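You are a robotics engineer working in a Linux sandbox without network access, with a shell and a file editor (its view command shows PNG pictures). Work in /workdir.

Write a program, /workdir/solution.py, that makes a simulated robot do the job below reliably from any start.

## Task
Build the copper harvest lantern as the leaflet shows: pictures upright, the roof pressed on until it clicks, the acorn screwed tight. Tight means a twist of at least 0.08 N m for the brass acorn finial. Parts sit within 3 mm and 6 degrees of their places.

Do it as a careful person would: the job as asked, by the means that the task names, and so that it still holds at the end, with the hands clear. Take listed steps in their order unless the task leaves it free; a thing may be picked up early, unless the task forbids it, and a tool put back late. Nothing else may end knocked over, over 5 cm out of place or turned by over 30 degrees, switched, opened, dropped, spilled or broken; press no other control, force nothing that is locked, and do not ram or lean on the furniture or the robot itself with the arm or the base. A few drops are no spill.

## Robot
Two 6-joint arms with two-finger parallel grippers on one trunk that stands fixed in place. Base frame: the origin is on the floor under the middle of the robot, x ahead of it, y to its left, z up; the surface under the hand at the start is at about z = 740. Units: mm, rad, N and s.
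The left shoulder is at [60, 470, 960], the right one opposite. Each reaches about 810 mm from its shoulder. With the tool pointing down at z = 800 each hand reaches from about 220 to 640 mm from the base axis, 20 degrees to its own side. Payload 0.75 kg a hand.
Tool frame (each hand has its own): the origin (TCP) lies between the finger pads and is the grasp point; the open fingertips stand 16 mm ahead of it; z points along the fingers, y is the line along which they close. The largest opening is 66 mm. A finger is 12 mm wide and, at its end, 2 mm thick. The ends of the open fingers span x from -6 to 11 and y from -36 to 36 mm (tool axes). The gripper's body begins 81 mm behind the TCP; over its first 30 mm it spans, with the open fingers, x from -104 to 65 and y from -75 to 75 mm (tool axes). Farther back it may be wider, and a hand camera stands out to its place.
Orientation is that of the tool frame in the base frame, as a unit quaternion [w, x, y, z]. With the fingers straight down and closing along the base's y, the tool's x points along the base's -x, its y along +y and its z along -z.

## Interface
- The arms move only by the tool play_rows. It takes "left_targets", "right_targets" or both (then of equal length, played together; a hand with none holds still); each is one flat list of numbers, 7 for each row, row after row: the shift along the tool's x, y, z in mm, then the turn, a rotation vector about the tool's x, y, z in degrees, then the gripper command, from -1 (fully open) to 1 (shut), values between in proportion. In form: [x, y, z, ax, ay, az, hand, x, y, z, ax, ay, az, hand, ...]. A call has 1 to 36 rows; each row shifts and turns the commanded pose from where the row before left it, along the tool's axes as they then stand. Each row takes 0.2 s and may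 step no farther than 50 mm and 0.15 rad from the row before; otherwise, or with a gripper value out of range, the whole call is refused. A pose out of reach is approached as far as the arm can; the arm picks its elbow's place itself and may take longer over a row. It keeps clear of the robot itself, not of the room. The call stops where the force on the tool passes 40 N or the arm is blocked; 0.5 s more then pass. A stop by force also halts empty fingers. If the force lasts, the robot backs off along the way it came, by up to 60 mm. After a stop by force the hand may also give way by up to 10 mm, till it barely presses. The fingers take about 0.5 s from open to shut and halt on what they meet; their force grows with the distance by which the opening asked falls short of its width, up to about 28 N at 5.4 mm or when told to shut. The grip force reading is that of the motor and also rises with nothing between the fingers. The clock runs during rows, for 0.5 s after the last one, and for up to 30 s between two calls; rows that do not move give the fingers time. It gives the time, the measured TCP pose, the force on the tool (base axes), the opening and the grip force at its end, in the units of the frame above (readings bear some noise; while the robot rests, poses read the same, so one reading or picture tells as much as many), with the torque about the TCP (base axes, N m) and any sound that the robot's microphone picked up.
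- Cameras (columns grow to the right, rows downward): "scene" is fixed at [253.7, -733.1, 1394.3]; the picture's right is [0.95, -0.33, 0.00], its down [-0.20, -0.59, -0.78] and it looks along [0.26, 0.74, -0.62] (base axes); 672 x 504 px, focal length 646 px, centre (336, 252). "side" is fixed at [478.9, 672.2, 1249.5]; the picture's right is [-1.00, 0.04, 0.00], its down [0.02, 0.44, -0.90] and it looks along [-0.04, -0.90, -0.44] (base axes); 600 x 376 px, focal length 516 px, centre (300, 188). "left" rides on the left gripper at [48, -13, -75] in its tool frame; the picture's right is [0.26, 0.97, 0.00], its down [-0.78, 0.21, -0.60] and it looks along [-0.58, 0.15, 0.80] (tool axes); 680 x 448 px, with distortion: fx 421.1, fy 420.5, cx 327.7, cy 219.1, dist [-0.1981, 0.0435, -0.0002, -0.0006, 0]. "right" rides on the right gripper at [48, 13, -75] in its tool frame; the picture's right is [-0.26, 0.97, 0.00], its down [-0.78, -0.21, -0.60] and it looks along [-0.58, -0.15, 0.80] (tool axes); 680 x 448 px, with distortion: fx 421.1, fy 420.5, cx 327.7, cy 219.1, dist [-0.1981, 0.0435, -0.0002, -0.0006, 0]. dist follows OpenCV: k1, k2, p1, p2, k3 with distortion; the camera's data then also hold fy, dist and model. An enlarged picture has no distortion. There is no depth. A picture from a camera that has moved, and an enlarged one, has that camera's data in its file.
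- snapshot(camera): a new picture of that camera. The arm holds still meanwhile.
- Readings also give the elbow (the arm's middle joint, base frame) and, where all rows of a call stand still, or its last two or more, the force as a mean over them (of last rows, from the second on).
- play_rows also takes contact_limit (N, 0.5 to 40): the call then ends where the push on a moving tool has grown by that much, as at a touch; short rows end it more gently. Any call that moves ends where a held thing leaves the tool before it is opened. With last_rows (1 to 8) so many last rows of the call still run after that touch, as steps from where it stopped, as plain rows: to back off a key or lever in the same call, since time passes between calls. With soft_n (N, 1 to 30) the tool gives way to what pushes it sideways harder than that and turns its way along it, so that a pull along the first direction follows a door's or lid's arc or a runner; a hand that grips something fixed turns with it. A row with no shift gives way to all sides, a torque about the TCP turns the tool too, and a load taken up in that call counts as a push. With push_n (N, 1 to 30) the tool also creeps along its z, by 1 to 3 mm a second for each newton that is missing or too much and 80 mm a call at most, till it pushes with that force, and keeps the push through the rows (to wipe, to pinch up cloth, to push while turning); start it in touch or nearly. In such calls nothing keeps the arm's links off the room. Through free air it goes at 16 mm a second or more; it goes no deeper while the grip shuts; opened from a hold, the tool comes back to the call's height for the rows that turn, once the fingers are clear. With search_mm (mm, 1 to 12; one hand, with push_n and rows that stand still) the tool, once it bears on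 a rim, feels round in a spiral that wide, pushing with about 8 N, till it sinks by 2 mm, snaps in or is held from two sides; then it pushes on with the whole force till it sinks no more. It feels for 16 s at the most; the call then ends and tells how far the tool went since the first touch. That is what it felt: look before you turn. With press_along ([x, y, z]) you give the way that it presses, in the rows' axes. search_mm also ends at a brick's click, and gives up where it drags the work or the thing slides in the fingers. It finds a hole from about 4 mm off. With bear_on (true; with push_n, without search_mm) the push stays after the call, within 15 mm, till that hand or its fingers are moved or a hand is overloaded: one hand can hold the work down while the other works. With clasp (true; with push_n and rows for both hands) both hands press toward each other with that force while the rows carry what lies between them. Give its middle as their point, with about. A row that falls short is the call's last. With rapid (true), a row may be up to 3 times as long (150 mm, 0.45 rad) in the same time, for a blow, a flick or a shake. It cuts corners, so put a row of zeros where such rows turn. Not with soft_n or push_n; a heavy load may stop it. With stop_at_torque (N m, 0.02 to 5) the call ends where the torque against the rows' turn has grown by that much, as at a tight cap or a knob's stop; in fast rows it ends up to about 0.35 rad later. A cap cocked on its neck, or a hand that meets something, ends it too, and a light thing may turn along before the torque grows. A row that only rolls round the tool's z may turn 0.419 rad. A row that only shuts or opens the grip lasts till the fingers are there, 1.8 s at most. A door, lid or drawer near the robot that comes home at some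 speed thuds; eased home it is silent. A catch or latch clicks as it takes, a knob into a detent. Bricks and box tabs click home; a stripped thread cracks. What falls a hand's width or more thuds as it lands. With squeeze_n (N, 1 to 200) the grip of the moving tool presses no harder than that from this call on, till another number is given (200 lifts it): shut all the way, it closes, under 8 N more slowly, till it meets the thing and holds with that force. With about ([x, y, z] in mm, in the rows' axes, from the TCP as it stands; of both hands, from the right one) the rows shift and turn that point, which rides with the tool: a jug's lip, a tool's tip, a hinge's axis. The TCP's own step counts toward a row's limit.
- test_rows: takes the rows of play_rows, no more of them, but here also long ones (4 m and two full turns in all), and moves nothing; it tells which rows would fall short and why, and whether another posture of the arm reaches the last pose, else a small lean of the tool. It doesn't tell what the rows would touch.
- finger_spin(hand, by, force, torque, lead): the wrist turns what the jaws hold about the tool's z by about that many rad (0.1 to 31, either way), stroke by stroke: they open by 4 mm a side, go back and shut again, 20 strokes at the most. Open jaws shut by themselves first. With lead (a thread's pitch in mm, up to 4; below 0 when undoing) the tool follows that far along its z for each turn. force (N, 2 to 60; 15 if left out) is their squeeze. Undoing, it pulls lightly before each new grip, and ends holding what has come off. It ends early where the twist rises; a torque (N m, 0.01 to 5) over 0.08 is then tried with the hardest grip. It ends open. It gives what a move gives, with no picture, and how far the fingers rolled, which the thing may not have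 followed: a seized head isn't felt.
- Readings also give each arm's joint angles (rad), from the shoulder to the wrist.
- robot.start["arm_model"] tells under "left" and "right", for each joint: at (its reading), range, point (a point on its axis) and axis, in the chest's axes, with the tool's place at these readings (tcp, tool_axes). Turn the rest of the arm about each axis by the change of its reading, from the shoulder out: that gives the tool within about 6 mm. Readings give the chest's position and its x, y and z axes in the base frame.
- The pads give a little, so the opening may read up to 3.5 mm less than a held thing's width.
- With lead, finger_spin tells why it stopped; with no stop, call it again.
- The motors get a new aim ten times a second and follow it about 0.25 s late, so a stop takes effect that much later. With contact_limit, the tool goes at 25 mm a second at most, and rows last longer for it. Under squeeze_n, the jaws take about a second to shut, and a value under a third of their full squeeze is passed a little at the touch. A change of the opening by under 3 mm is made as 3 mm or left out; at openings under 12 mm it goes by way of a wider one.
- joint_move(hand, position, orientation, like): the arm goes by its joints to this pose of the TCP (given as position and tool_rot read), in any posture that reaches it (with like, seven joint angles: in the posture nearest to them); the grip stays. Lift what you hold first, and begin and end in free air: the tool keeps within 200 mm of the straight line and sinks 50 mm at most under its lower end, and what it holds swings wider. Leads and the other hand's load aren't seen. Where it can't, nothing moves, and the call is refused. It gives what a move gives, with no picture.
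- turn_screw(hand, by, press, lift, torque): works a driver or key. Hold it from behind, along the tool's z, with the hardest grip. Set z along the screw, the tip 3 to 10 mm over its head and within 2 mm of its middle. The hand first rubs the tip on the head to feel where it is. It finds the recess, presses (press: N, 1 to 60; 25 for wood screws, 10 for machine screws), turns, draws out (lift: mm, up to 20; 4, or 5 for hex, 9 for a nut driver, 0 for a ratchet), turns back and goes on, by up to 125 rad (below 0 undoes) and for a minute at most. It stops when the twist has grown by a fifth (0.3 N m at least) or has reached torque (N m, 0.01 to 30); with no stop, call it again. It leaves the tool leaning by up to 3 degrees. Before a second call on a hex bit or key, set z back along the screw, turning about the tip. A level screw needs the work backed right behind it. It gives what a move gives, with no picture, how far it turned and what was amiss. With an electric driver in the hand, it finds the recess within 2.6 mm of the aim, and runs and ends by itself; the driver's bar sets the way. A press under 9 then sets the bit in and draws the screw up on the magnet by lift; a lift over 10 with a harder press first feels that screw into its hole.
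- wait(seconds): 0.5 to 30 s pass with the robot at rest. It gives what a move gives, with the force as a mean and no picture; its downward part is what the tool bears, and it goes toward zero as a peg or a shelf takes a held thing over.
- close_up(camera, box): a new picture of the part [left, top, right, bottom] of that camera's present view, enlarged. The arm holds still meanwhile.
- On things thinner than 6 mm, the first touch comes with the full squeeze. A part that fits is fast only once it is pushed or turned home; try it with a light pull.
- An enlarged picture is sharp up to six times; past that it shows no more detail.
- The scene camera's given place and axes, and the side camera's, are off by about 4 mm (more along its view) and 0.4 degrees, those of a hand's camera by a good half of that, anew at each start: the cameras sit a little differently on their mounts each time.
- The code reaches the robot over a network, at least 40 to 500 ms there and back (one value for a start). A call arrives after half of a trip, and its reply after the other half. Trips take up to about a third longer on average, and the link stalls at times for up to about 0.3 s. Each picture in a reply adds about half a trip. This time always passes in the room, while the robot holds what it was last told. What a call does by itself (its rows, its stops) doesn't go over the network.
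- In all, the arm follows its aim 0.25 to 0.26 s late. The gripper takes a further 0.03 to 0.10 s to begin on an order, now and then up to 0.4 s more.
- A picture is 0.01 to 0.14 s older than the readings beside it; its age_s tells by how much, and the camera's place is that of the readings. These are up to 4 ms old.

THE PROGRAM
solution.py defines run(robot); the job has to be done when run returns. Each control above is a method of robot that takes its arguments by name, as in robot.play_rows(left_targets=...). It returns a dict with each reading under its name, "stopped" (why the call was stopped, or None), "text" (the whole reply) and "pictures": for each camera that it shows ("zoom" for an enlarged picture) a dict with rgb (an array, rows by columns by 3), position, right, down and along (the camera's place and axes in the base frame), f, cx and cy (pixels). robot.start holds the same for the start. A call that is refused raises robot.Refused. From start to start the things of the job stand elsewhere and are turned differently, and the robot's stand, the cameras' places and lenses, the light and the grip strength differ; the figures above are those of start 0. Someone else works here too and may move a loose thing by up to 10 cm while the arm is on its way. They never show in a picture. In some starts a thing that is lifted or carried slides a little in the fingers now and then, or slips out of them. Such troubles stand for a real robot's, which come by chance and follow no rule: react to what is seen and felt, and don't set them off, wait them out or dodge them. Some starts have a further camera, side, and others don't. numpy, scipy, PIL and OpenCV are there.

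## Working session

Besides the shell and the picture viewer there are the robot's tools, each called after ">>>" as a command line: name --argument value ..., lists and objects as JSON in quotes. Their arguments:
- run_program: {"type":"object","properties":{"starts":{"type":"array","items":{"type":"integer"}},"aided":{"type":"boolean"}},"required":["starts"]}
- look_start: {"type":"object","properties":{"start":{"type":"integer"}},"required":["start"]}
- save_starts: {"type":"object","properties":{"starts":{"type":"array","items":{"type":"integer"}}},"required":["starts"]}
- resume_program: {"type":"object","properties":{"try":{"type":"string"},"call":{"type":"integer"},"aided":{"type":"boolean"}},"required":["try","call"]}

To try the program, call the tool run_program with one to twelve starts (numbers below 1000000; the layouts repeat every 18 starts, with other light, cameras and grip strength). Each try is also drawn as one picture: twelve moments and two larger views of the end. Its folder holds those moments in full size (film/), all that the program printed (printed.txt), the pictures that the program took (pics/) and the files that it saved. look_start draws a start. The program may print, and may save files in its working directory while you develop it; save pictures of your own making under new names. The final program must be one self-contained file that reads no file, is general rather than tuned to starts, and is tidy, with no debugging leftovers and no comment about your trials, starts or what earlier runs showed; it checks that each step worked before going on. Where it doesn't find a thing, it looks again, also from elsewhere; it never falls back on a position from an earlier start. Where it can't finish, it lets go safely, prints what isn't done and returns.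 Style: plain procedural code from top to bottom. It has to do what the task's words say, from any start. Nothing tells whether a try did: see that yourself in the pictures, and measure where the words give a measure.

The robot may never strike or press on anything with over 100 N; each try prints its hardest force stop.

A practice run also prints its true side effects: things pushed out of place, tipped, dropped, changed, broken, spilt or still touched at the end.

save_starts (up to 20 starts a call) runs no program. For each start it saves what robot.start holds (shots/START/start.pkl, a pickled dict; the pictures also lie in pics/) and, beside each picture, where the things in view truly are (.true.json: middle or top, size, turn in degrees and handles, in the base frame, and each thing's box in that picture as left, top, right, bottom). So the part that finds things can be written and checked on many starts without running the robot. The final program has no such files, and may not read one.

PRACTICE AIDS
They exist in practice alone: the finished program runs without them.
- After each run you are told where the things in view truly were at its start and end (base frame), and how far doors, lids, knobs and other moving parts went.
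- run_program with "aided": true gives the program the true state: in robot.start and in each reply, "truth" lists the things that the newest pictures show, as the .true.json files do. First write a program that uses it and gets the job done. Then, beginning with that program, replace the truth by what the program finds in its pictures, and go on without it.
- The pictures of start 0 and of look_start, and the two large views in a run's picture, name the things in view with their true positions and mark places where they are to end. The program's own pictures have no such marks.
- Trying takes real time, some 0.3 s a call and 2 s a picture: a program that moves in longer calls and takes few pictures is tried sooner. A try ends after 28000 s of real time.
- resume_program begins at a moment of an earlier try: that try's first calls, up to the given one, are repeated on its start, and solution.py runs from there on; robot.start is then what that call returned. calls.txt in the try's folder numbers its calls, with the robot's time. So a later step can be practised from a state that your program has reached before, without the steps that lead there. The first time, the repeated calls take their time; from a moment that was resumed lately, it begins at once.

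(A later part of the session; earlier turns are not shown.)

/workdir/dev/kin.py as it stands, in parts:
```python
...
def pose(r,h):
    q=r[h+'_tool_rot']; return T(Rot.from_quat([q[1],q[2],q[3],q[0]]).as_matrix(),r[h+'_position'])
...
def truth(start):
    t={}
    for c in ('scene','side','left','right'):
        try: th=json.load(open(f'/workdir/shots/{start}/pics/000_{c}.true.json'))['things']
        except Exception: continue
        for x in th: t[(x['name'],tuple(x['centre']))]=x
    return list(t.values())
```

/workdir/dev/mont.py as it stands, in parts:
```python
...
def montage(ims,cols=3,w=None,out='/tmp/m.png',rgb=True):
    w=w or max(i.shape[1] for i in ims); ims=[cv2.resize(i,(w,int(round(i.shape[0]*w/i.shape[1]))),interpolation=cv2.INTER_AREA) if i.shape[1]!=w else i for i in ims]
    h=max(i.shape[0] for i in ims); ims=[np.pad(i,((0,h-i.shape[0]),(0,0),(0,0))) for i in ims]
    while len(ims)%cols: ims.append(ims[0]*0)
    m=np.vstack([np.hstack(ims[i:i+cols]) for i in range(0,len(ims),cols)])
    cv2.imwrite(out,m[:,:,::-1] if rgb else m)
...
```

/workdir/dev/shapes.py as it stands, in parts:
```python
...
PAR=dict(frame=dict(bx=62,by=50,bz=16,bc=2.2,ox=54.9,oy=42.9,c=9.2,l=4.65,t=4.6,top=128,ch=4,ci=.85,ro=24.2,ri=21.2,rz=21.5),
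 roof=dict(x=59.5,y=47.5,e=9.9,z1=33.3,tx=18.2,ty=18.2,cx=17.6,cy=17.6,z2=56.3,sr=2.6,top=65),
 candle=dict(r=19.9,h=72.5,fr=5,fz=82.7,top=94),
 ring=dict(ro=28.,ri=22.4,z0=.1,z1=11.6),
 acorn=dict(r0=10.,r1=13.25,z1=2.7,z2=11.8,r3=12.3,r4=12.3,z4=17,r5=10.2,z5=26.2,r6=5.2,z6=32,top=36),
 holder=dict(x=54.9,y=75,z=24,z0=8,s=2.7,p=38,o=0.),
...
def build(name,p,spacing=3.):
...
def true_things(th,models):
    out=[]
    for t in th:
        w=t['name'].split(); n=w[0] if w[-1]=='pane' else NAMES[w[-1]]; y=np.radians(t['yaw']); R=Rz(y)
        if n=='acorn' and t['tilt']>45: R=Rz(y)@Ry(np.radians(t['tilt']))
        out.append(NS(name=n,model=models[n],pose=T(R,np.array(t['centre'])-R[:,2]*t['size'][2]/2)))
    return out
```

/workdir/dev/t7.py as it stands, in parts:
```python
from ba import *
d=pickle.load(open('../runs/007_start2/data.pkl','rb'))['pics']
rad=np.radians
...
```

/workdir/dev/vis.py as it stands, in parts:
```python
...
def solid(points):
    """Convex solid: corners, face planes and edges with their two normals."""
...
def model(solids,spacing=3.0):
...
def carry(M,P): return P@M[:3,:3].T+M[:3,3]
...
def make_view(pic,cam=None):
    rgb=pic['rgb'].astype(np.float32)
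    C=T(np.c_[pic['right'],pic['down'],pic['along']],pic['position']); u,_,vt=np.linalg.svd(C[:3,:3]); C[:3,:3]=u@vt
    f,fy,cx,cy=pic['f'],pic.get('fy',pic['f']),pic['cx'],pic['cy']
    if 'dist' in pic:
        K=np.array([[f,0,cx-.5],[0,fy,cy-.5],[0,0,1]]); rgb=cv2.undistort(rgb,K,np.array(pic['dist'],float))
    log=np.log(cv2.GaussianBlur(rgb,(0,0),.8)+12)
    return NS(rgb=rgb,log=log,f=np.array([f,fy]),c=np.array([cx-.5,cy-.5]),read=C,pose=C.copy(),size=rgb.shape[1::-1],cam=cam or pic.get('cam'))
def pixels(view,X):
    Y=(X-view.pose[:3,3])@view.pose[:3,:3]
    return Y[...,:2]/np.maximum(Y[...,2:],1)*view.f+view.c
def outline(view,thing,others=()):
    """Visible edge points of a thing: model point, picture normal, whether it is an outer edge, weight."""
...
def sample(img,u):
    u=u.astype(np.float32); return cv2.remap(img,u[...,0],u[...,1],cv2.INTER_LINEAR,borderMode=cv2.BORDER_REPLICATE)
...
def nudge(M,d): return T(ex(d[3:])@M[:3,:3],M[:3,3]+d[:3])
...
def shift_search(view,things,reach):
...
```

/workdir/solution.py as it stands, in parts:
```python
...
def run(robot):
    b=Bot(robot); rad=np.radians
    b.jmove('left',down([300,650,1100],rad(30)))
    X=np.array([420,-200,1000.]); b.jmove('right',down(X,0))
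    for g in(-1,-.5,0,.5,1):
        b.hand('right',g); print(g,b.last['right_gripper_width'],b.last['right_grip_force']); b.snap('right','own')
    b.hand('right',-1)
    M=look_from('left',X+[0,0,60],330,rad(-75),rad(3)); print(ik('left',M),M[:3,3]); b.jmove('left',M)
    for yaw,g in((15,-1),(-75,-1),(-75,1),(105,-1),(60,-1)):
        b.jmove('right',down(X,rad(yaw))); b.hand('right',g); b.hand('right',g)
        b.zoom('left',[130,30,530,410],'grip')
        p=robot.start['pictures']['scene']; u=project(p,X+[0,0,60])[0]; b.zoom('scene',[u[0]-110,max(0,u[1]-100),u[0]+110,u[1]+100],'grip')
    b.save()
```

View /tmp/m.png

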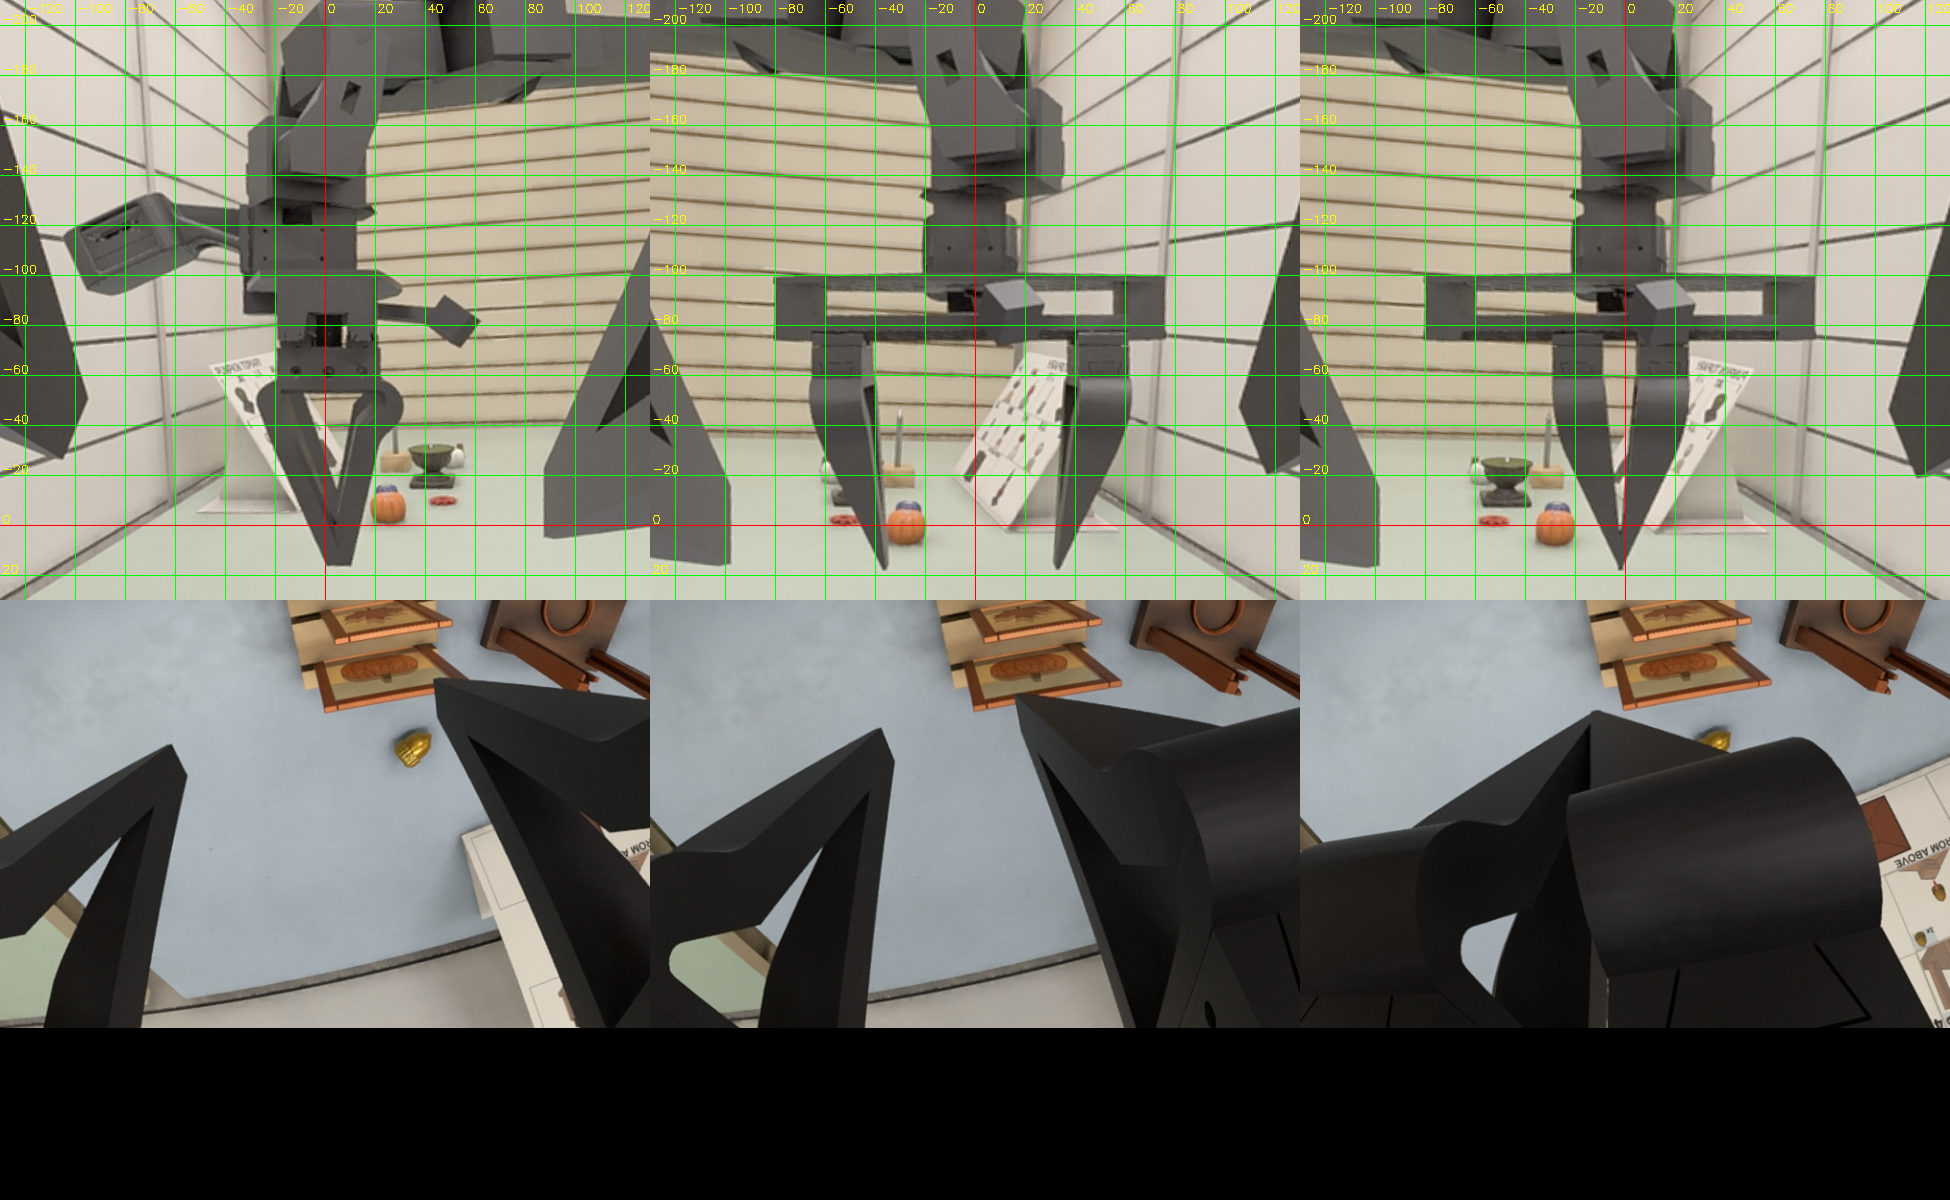

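```bash
cd /workdir/dev; export OMP_NUM_THREADS=1 OPENBLAS_NUM_THREADS=1
cat > t8.py <<'EOF'
from ba import *
np.set_printoptions(precision=2,suppress=True,linewidth=200)
M={n:build(n,PAR[n]) for n in PAR}; data={}; tabs=[]; tips=[]
for st in range(18):
    s=pickle.load(open(f'../shots/{st}/start.pkl','rb')); th=true_things(truth(st),M)
    panes=[t for t in th if t.name in('wide','narrow')]; c=np.mean([t.pose[:3,3] for t in panes],0); R=panes[0].pose[:3,:3]
    th=[t for t in th if t.name!='holder']+[NS(name='holder',model=M['holder'],pose=T(R,c*[1,1,0]+[0,0,740]+R[:,1]*1))]
    for cam,p in s['pictures'].items():
        v=make_view(p); 
        if cam in SH: tips.append(p['rgb'][50:200,110:250] if cam=='left' else p['rgb'][50:200,430:570])
        G=np.stack(np.meshgrid(np.arange(230,660,10.),np.arange(-400,500,10.),[740.]),-1).reshape(-1,3); u=pixels(v,G); u=u[(u>0).all(1)&(u<np.array(v.size)-1).all(1)]
        if len(u)<200: continue
        col=sample(v.log,u[None])[0]; col=col[col.mean(1)>np.percentile(col.mean(1),90)-.5]; tab=np.median(col,0); tabs.append((cam,np.exp(tab)-12))
        shift_search(v,[t for t in th if t.name!='acorn'],12 if cam not in SH else 45)
        lab=np.full(v.size[::-1],-1,np.int16)
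        for k,t in sorted(enumerate(th),key=lambda kt:-np.linalg.norm(kt[1].pose[:3,3]-v.pose[:3,3])+(-200 if kt[1].name=='holder' else 0)):
            for so in t.model.solids:
                X=carry(t.pose,so.V)
                if ((X-v.pose[:3,3])@v.pose[:3,2]).min()>50: cv2.fillConvexPoly(lab,cv2.convexHull(pixels(v,X).round().astype(np.int32)),k)
        L=v.log-tab; F=np.dstack([L.mean(2),L[...,0]-L[...,1],L[...,1]-L[...,2]])
        for k,t in enumerate(th):
            m=cv2.erode((lab==k).astype(np.uint8),np.ones((3,3) if t.name!='acorn' else (7,7)))>0; f=F[m]; f=f[~((f[:,0]<-.7)&(f[:,1]<.2))&(f[:,1]+f[:,2]>.15)]
            if len(f)>25: data.setdefault(t.name,[]).append(np.percentile(f,[15,50,85],axis=0))
        f=F[(F[...,0]<-.9)&(lab<0)]; data.setdefault('robot',[]).append(np.percentile(f,[15,50,85],axis=0))
        f=sample(F,u[None])[0]; f=f[(f[:,0]>-.7)&(sample(cv2.dilate(lab,np.ones((15,15))).astype(np.float32),u[None])[0]<-.5)]; data.setdefault('table',[]).append(np.percentile(f,[3,50,97],axis=0))
for n,d in data.items():
    d=np.array(d); print(n.ljust(7),len(d),' | '.join(f'{np.percentile(d[:,0,j],10):.2f} [{np.percentile(d[:,1,j],5):.2f} {np.median(d[:,1,j]):.2f} {np.percentile(d[:,1,j],95):.2f}] {np.percentile(d[:,2,j],90):.2f}' for j in range(3)))
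t=np.array([x[1] for x in tabs]); print(t.min(0),np.median(t,0),t.max(0), np.percentile(np.log(t[:,2]/t[:,0]),[0,5,50,95,100]))
ims=[]
for im in tips[:24]:
    im=im.copy(); im[::25]=im[::25]//2+[0,100,0]; im[:,::25]=im[:,::25]//2+[0,100,0]; ims.append(im)
montage(ims[0::2]+ims[1::2],12)
EOF
python3 t8.py
```

```text
frame   62 -1.46 [-1.08 -0.93 -0.64] -0.54 | 0.22 [0.27 0.34 0.46] 0.59 | 0.13 [0.18 0.25 0.30] 0.45
candle  51 -0.38 [-0.28 -0.10 -0.02] 0.11 | 0.10 [0.11 0.12 0.13] 0.14 | 0.17 [0.20 0.21 0.22] 0.24
ring    53 -1.36 [-1.17 -1.01 -0.80] -0.60 | 0.22 [0.28 0.41 0.47] 0.71 | 0.03 [0.05 0.12 0.16] 0.21
wide    99 -1.18 [-0.97 -0.70 -0.38] -0.20 | 0.17 [0.24 0.40 0.54] 0.66 | 0.09 [0.16 0.36 0.47] 0.62
narrow  97 -1.19 [-1.05 -0.72 -0.39] -0.23 | 0.18 [0.24 0.39 0.57] 0.67 | 0.10 [0.17 0.36 0.55] 0.66
roof    55 -1.13 [-0.89 -0.75 -0.54] -0.18 | 0.41 [0.51 0.57 0.59] 0.61 | 0.25 [0.40 0.47 0.50] 0.53
acorn   38 -0.99 [-0.72 -0.55 -0.36] -0.08 | 0.15 [0.24 0.26 0.29] 0.33 | 0.46 [0.78 0.88 0.94] 1.08
holder  54 -0.83 [-0.62 -0.49 -0.22] -0.11 | 0.19 [0.22 0.24 0.30] 0.52 | 0.24 [0.32 0.36 0.41] 0.53
robot   67 -1.83 [-1.50 -1.28 -1.04] -0.94 | 0.04 [0.06 0.07 0.08] 0.12 | 0.03 [0.04 0.07 0.09] 0.13
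table   67 -0.54 [0.00 0.01 0.02] 0.13 | -0.02 [-0.01 -0.00 0.00] 0.05 | -0.01 [-0.00 -0.00 0.00] 0.04
[125.9  131.66 131.98] [164.82 169.27 172.13] [204.32 208.64 216.59] [-0.1  -0.03  0.05  0.12  0.19]
```

View /tmp/m.png

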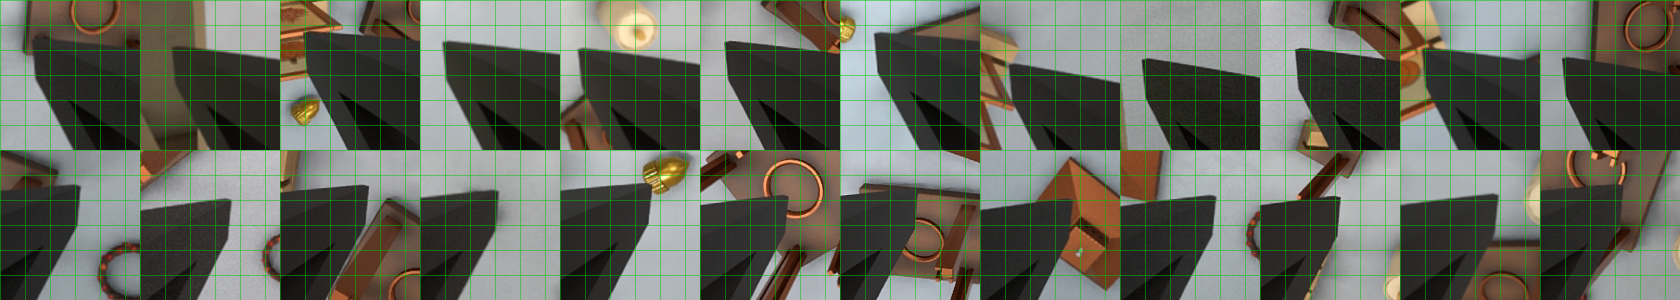

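```bash
cd /workdir/dev; export OMP_NUM_THREADS=1 OPENBLAS_NUM_THREADS=1; cat > t9.py <<'EOF'
from ba import *
from scipy.optimize import least_squares
np.set_printoptions(precision=2,suppress=True,linewidth=200)
items=[]
for st in range(18):
    s=pickle.load(open(f'../shots/{st}/start.pkl','rb'))
    for h in SH: v=make_view(s['pictures'][h]); v.mount=inv(pose(s,h))@v.read; v.w=66; v.key=(st,h); items.append(v)
d=pickle.load(open('../runs/007_start2/data.pkl','rb'))['pics']
for p,w in zip(d[1:3],(49.5,33)):
    v=make_view(p); v.mount=[x for x in items if x.key==(2,'right')][0].mount; v.w=p['reading']['right_gripper_width']; v.key=(2,'right'); items.append(v)
keys=sorted(set(v.key for v in items))
print('given mount mean',np.mean([v.mount[:3,3]*[1,np.sign(v.mount[1,3]),1] for v in items],0),np.std([v.mount[:3,3]*[1,np.sign(v.mount[1,3]),1] for v in items],0))
# tip: x0,x1,yin,yout at z=16 ; base at z=-24
f=np.array([-2,8,0,1.5,-16,22,2.5,16.])
def verts(f,w,s): return np.array([(x,s*(w/2+y),z) for (a,z) in((f[:4],16),(f[4:],-24)) for x in a[:2] for y in a[2:]])
off={k:np.zeros(6) for k in keys}
for it,reach in enumerate([25,20,14,10,6,4,3,3]):
    obs=[]
    for v in items:
        v.pose=nudge(v.mount,off[v.key])
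        for s in(1,-1):
            m=model([solid(verts(f,v.w,s))],1.); o=outline(v,NS(model=m,pose=np.eye(4))); k=o.outer&(o.P[:,2]>-14)
            ss=np.arange(-reach-1,reach+2); pr=sample(v.log,o.u[k][:,None]+ss[None,:,None]*o.n[k][:,None]); pr=np.exp(pr).mean(2); g=pr[:,2:]-pr[:,:-2]
            j=np.clip(g.argmax(1),1,g.shape[1]-2); i=np.arange(len(j)); a,b,c=g[i,j-1],g[i,j],g[i,j+1]; e=ss[1:-1][j]+np.clip(.5*(a-c)/np.minimum(a-2*b+c,-1e-9),-.5,.5); ok=b>25
            obs.append((v,s,m.ref[o.idx[k]][ok],o.n[k][ok],(o.u[k]+e[:,None]*o.n[k])[ok]))
    def res(p):
        out=[]
        for v,s,ref,n,u in obs:
            V=verts(p[:8],v.w,s); P=V[ref[:,0].astype(int)]*(1-ref[:,2:])+V[ref[:,1].astype(int)]*ref[:,2:]
            i=8+6*keys.index(v.key); v.pose=nudge(v.mount,p[i:i+6]); out.append(((pixels(v,P)-u)*n).sum(1))
        return np.concatenate(out+[p[8:]/np.tile([2.5]*3+[.003]*3,len(keys))*1.5,(p[:8]-f)*.3])
    r=least_squares(res,np.r_[f,np.concatenate([off[k] for k in keys])],loss='soft_l1',f_scale=max(.5,reach/6),max_nfev=4,x_scale='jac'); f=r.x[:8]
    for i,k in enumerate(keys): off[k]=r.x[8+6*i:14+6*i]
    print(reach,f,np.median(np.abs(r.fun)))
print(np.std([off[k][:3] for k in keys],0),np.mean([off[k][:3] for k in keys],0))
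for k in[(2,'left'),(2,'right'),(5,'left'),(5,'right')]: print(k,off[k][:3],np.degrees(off[k][3:]))
EOF
time python3 t9.py
cat > t10.py <<'EOF'
from ba import *
ims=[]
for st in(1,3,7,8,13,14,17,10):
    s=pickle.load(open(f'../shots/{st}/start.pkl','rb')); v=make_view(s['pictures']['scene'])
    y,x=np.meshgrid(np.arange(800,-800,-4.),np.arange(1000,100,-4.)); im=sample(v.rgb,pixels(v,np.dstack([x,y,x*0+740]))).astype(np.uint8).copy()
    for X in(200,600,700,800): cv2.line(im,(0,(1000-X)//4),(400,(1000-X)//4),(0,255,0),1)
    for Y in(-400,0,400): cv2.line(im,((800-Y)//4,0),((800-Y)//4,400),(0,255,0),1)
    ims.append(im)
montage(ims,4)
EOF
python3 t10.py
```

```text
given mount mean [ 47.87  12.65 -75.72] [0.75 0.58 0.5 ]
25 [ -1.67   8.     0.07   1.62 -15.36  21.77   2.79  14.63] 4.061599909093204
20 [ -1.32   8.13   0.12   2.41 -14.7   21.29   3.11  11.86] 2.5165129433484594
14 [ -1.14   8.35   0.11   3.38 -14.34  20.74   3.3    9.85] 1.352295342740828
10 [ -1.14   8.35   0.11   3.38 -14.34  20.74   3.3    9.85] 1.2070862923617764
6 [ -0.97   8.59  -0.02   3.92 -14.12  20.08   3.41   8.9 ] 0.4899625055385174Traceback (most recent call last):
  File "/workdir/dev/t9.py", line 23, in <module>
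    ss=np.arange(-reach-1,reach+2); pr=sample(v.log,o.u[k][:,None]+ss[None,:,None]*o.n[k][:,None]); pr=np.exp(pr).mean(2); g=pr[:,2:]-pr[:,:-2]
                                       ~~~~~~^^^^^^^^^^^^^^^^^^^^^^^^^^^^^^^^^^^^^^^^^^^^^^^^^^^^^
  File "/workdir/dev/vis.py", line 93, in sample
    u=u.astype(np.float32); return cv2.remap(img,u[...,0],u[...,1],cv2.INTER_LINEAR,borderMode=cv2.BORDER_REPLICATE)
                                   ~~~~~~~~~^^^^^^^^^^^^^^^^^^^^^^^^^^^^^^^^^^^^^^^^^^^^^^^^^^^^^^^^^^^^^^^^^^^^^^^^
cv2.error: OpenCV(4.12.0) /io/opencv/modules/imgproc/src/imgwarp.cpp:1703: error: (-215:Assertion failed) !_map1.empty() in function 'remap'


real	0m8.648s
user	0m7.978s
sys	0m0.638s
```

View /tmp/m.png

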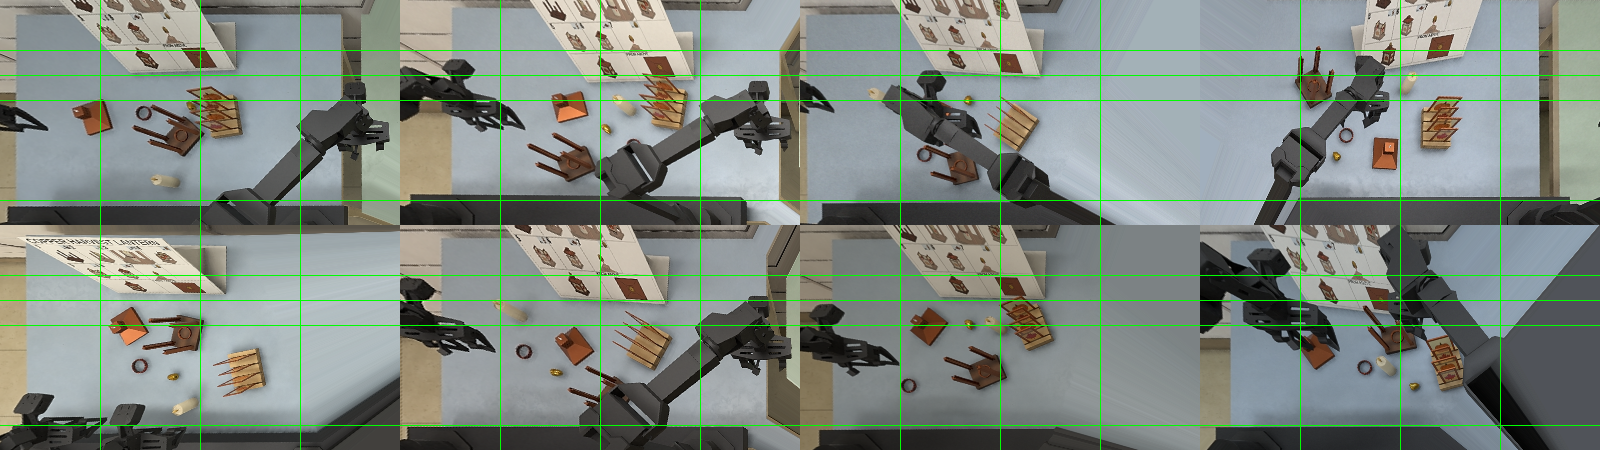

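```bash
cd /workdir; ls -la dev runs; cat dev/kin.py dev/mot.py
```

```text
dev:
total 304
drwxr-xr-x 3 agent agent  4096 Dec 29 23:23 .
drwxr-xr-x 7 agent agent  4096 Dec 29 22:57 ..
drwxr-xr-x 2 agent agent  4096 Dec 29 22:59 __pycache__
-rw-r--r-- 1 agent agent  2910 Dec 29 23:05 ba.py
-rw-r--r-- 1 agent agent 97455 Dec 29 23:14 cal2.pkl
-rw-r--r-- 1 agent agent 97455 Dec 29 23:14 cal5.pkl
-rw-r--r-- 1 agent agent 21727 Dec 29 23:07 fit3.pkl
-rw-r--r-- 1 agent agent  2114 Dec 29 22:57 kin.py
-rw-r--r-- 1 agent agent   954 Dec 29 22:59 mont.py
-rw-r--r-- 1 agent agent  2997 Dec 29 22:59 mot.py
-rw-r--r-- 1 agent agent   670 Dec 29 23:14 o2.txt
-rw-r--r-- 1 agent agent   668 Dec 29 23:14 o5.txt
-rw-r--r-- 1 agent agent  2783 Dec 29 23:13 shapes.py
-rw-r--r-- 1 agent agent   500 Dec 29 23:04 t1.py
-rw-r--r-- 1 agent agent   503 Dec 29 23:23 t10.py
-rw-r--r-- 1 agent agent  2173 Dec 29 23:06 t2.py
-rw-r--r-- 1 agent agent  1101 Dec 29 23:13 t3.py
-rw-r--r-- 1 agent agent  2131 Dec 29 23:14 t4.py
-rw-r--r-- 1 agent agent  1853 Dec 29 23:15 t5.py
-rw-r--r-- 1 agent agent   907 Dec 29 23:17 t6.py
-rw-r--r-- 1 agent agent  1336 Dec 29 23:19 t7.py
-rw-r--r-- 1 agent agent  2727 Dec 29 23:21 t8.py
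-rw-r--r-- 1 agent agent  2508 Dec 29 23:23 t9.py
-rw-r--r-- 1 agent agent  7990 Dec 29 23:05 vis.py

runs:
total 36
drwxr-xr-x 9 agent agent 4096 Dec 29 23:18 .
drwxr-xr-x 7 agent agent 4096 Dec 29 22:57 ..
drwxr-xr-x 4 agent agent 4096 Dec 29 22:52 002_start16
drwxr-xr-x 4 agent agent 4096 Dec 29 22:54 003_start16
drwxr-xr-x 4 agent agent 4096 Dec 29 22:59 004_start3
drwxr-xr-x 4 agent agent 4096 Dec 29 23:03 005_start3
drwxr-xr-x 4 agent agent 4096 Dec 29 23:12 006_start2
drwxr-xr-x 4 agent agent 4096 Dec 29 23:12 006_start5
drwxr-xr-x 4 agent agent 4096 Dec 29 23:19 007_start2
import numpy as np, pickle, json
from scipy.spatial.transform import Rotation as Rot
L1,L2,L3,BEND=305.85,300.0,199.75,0.19595
SH={'left':np.array([60,470,960.]),'right':np.array([60,-470,960.])}
SG={'left':-1,'right':1}
LIM=np.array([[-3.054,3.054],[-1.815,1.2217],[0.035,3.1067],[-3.054,3.054],[-1.8326,2.199],[-3.054,3.054]])
def Rx(a): c,s=np.cos(a),np.sin(a); return np.array([[1,0,0],[0,c,-s],[0,s,c]])
def Ry(a): c,s=np.cos(a),np.sin(a); return np.array([[c,0,s],[0,1,0],[-s,0,c]])
def Rz(a): c,s=np.cos(a),np.sin(a); return np.array([[c,-s,0],[s,c,0],[0,0,1]])
def T(R=None,p=None):
    M=np.eye(4)
    if R is not None: M[:3,:3]=R
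    if p is not None: M[:3,3]=p
    return M
def inv(M): return T(M[:3,:3].T,-M[:3,:3].T@M[:3,3])
def rv(R): return Rot.from_matrix(R).as_rotvec()
def ex(v): return Rot.from_rotvec(v).as_matrix()
TOOL=Ry(np.pi/2)
def fk(h,q):
    s=SG[h]; R=Rz(s*q[0])@Ry(q[1]); p=SH[h]+R@np.array([L1*np.sin(BEND),0,L1*np.cos(BEND)])
    R=R@Ry(q[2]-np.pi/2); p=p+R[:,0]*L2
    R=R@Rx(s*q[3])@Ry(q[4])@Rx(s*q[5]); p=p+R[:,0]*L3
    return T(R@TOOL,p)
def ik(h,M):
    s=SG[h]; w=M[:3,3]-L3*M[:3,2]-SH[h]; r=np.hypot(w[0],w[1]); d=np.linalg.norm(w)
    if d>L1+L2-0.5: return None
    a=np.arctan2(w[1],w[0]); up=np.arctan2(r,w[2])-np.arccos((L1**2+d*d-L2**2)/(2*L1*d))
    q2=up-BEND; q3=np.pi-np.arccos((L1**2+L2**2-d*d)/(2*L1*L2))+BEND
    W=(Rz(a)@Ry(q2+q3-np.pi/2)).T@M[:3,:3]@TOOL.T
    q5=np.arccos(np.clip(W[0,0],-1,1)); q4=np.arctan2(W[1,0],-W[2,0]); q6=np.arctan2(W[0,1],W[0,2])
    return np.array([s*a,q2,q3,s*q4,q5,s*q6])
def pose(r,h):
    q=r[h+'_tool_rot']; return T(Rot.from_quat([q[1],q[2],q[3],q[0]]).as_matrix(),r[h+'_position'])
def joints(r,h): return np.array(r[h+'_joint angles'])[[0,1,3,4,5,6]]
DOWN=np.diag([-1.,1,-1])
def down(p,yaw=0,tilt=0): return T(Rz(yaw)@Ry(-tilt)@DOWN,p)
def truth(start):
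    t={}
    for c in ('scene','side','left','right'):
        try: th=json.load(open(f'/workdir/shots/{start}/pics/000_{c}.true.json'))['things']
        except Exception: continue
        for x in th: t[(x['name'],tuple(x['centre']))]=x
    return list(t.values())
from kin import *
import cv2
CAM={}
class Bot:
    def __init__(s,robot):
        s.r=robot; s.last=robot.start; s.cmd={h:pose(robot.start,h) for h in SH}; s.grip={h:-1. for h in SH}; s.log=[]; s.pics=[]
        for h in SH:
            p=robot.start['pictures'].get(h) if 'pictures' in robot.start else None
            y=1 if h=='right' else -1
            CAM[h]=T(np.array([[-.26*y,.9659,0],[-.7775,-.2083*y,-.5934],[-.5731,-.1536*y,.805]]).T,[48,13*y,-75])
            u,_,vt=np.linalg.svd(CAM[h][:3,:3]); CAM[h][:3,:3]=u@vt
    def path(s,h,Ms,**k):
        rows=[]; c=s.cmd[h]
        for M in Ms:
            D=inv(c)@M; rows.append(list(D[:3,3])+list(np.degrees(rv(D[:3,:3])))+[s.grip[h]]); c=M
        for i in range(0,len(rows),36):
            r=s.r.play_rows(**{h+'_targets':[float(v) for row in rows[i:i+36] for v in row]},**k); s.last=r
            s.cmd[h]=Ms[min(i+35,len(rows)-1)]
            if r['stopped']: print('STOP',r['stopped']); s.cmd[h]=pose(r,h); break
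        s.log.append((h,s.cmd[h].copy(),{k:v for k,v in r.items() if k not in('pictures','text')}))
        return r
    def move(s,h,M,step=35,ang=.12,**k):
        A=s.cmd[h]; w=rv(A[:3,:3].T@M[:3,:3]); d=M[:3,3]-A[:3,3]
        n=int(max(1,np.ceil(np.linalg.norm(d)/step),np.ceil(np.linalg.norm(w)/ang)))
        return s.path(h,[T(A[:3,:3]@ex(w*i/n),A[:3,3]+d*i/n) for i in range(1,n+1)],**k)
    def jmove(s,h,M,**k):
        q0=ik(h,s.cmd[h]); q1=ik(h,M)
        for n in range(1,200):
            Ms=[fk(h,q0+(q1-q0)*i/n) for i in range(n+1)]
            if all(np.linalg.norm(a[:3,3]-b[:3,3])<40 and np.linalg.norm(rv(a[:3,:3].T@b[:3,:3]))<.14 for a,b in zip(Ms,Ms[1:])): break
        return s.path(h,Ms[1:],**k)
    def hand(s,h,g,**k):
        s.grip[h]=g; return s.path(h,[s.cmd[h]]*2,**k)
    def keep(s,p,cam,tag):
        p=dict(p); p['cam']=cam; p['tag']=tag; p['reading']={k:v for k,v in s.last.items() if k not in('pictures','text')}; s.pics.append(p); return p
    def snap(s,cam,tag=''):
        r=s.r.snapshot(camera=cam); p=s.keep(r['pictures'][cam],cam,tag); p['truth']=r.get('truth'); return p
    def zoom(s,cam,box,tag=''):
        r=s.r.close_up(camera=cam,box=[int(b) for b in box]); p=s.keep(r['pictures']['zoom'],cam,tag); p['truth']=r.get('truth'); return p
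    def save(s):
        pickle.dump(dict(log=s.log,pics=s.pics),open('data.pkl','wb'))
def project(p,X):
    X=np.atleast_2d(X)-p['position']; x,y,z=X@p['right'],X@p['down'],X@p['along']; x=x/z; y=y/z
    if 'dist' in p:
        k1,k2,p1,p2,k3=p['dist']; r2=x*x+y*y; g=1+k1*r2+k2*r2*r2
        x,y=x*g+2*p1*x*y+p2*(r2+2*x*x),y*g+p1*(r2+2*y*y)+2*p2*x*y
    return np.c_[p['f']*x+p['cx'],p.get('fy',p['f'])*y+p['cy']]
def look_from(h,target,dist,az,el):
    """tool pose whose camera looks at target, heading az, depression el"""
    z=np.array([np.cos(el)*np.cos(az),np.cos(el)*np.sin(az),-np.sin(el)]); x=np.array([-np.sin(az),np.cos(az),0])
    C=T(np.c_[x,np.cross(z,x),z],np.array(target)-z*dist)
    return C@inv(CAM[h])
```

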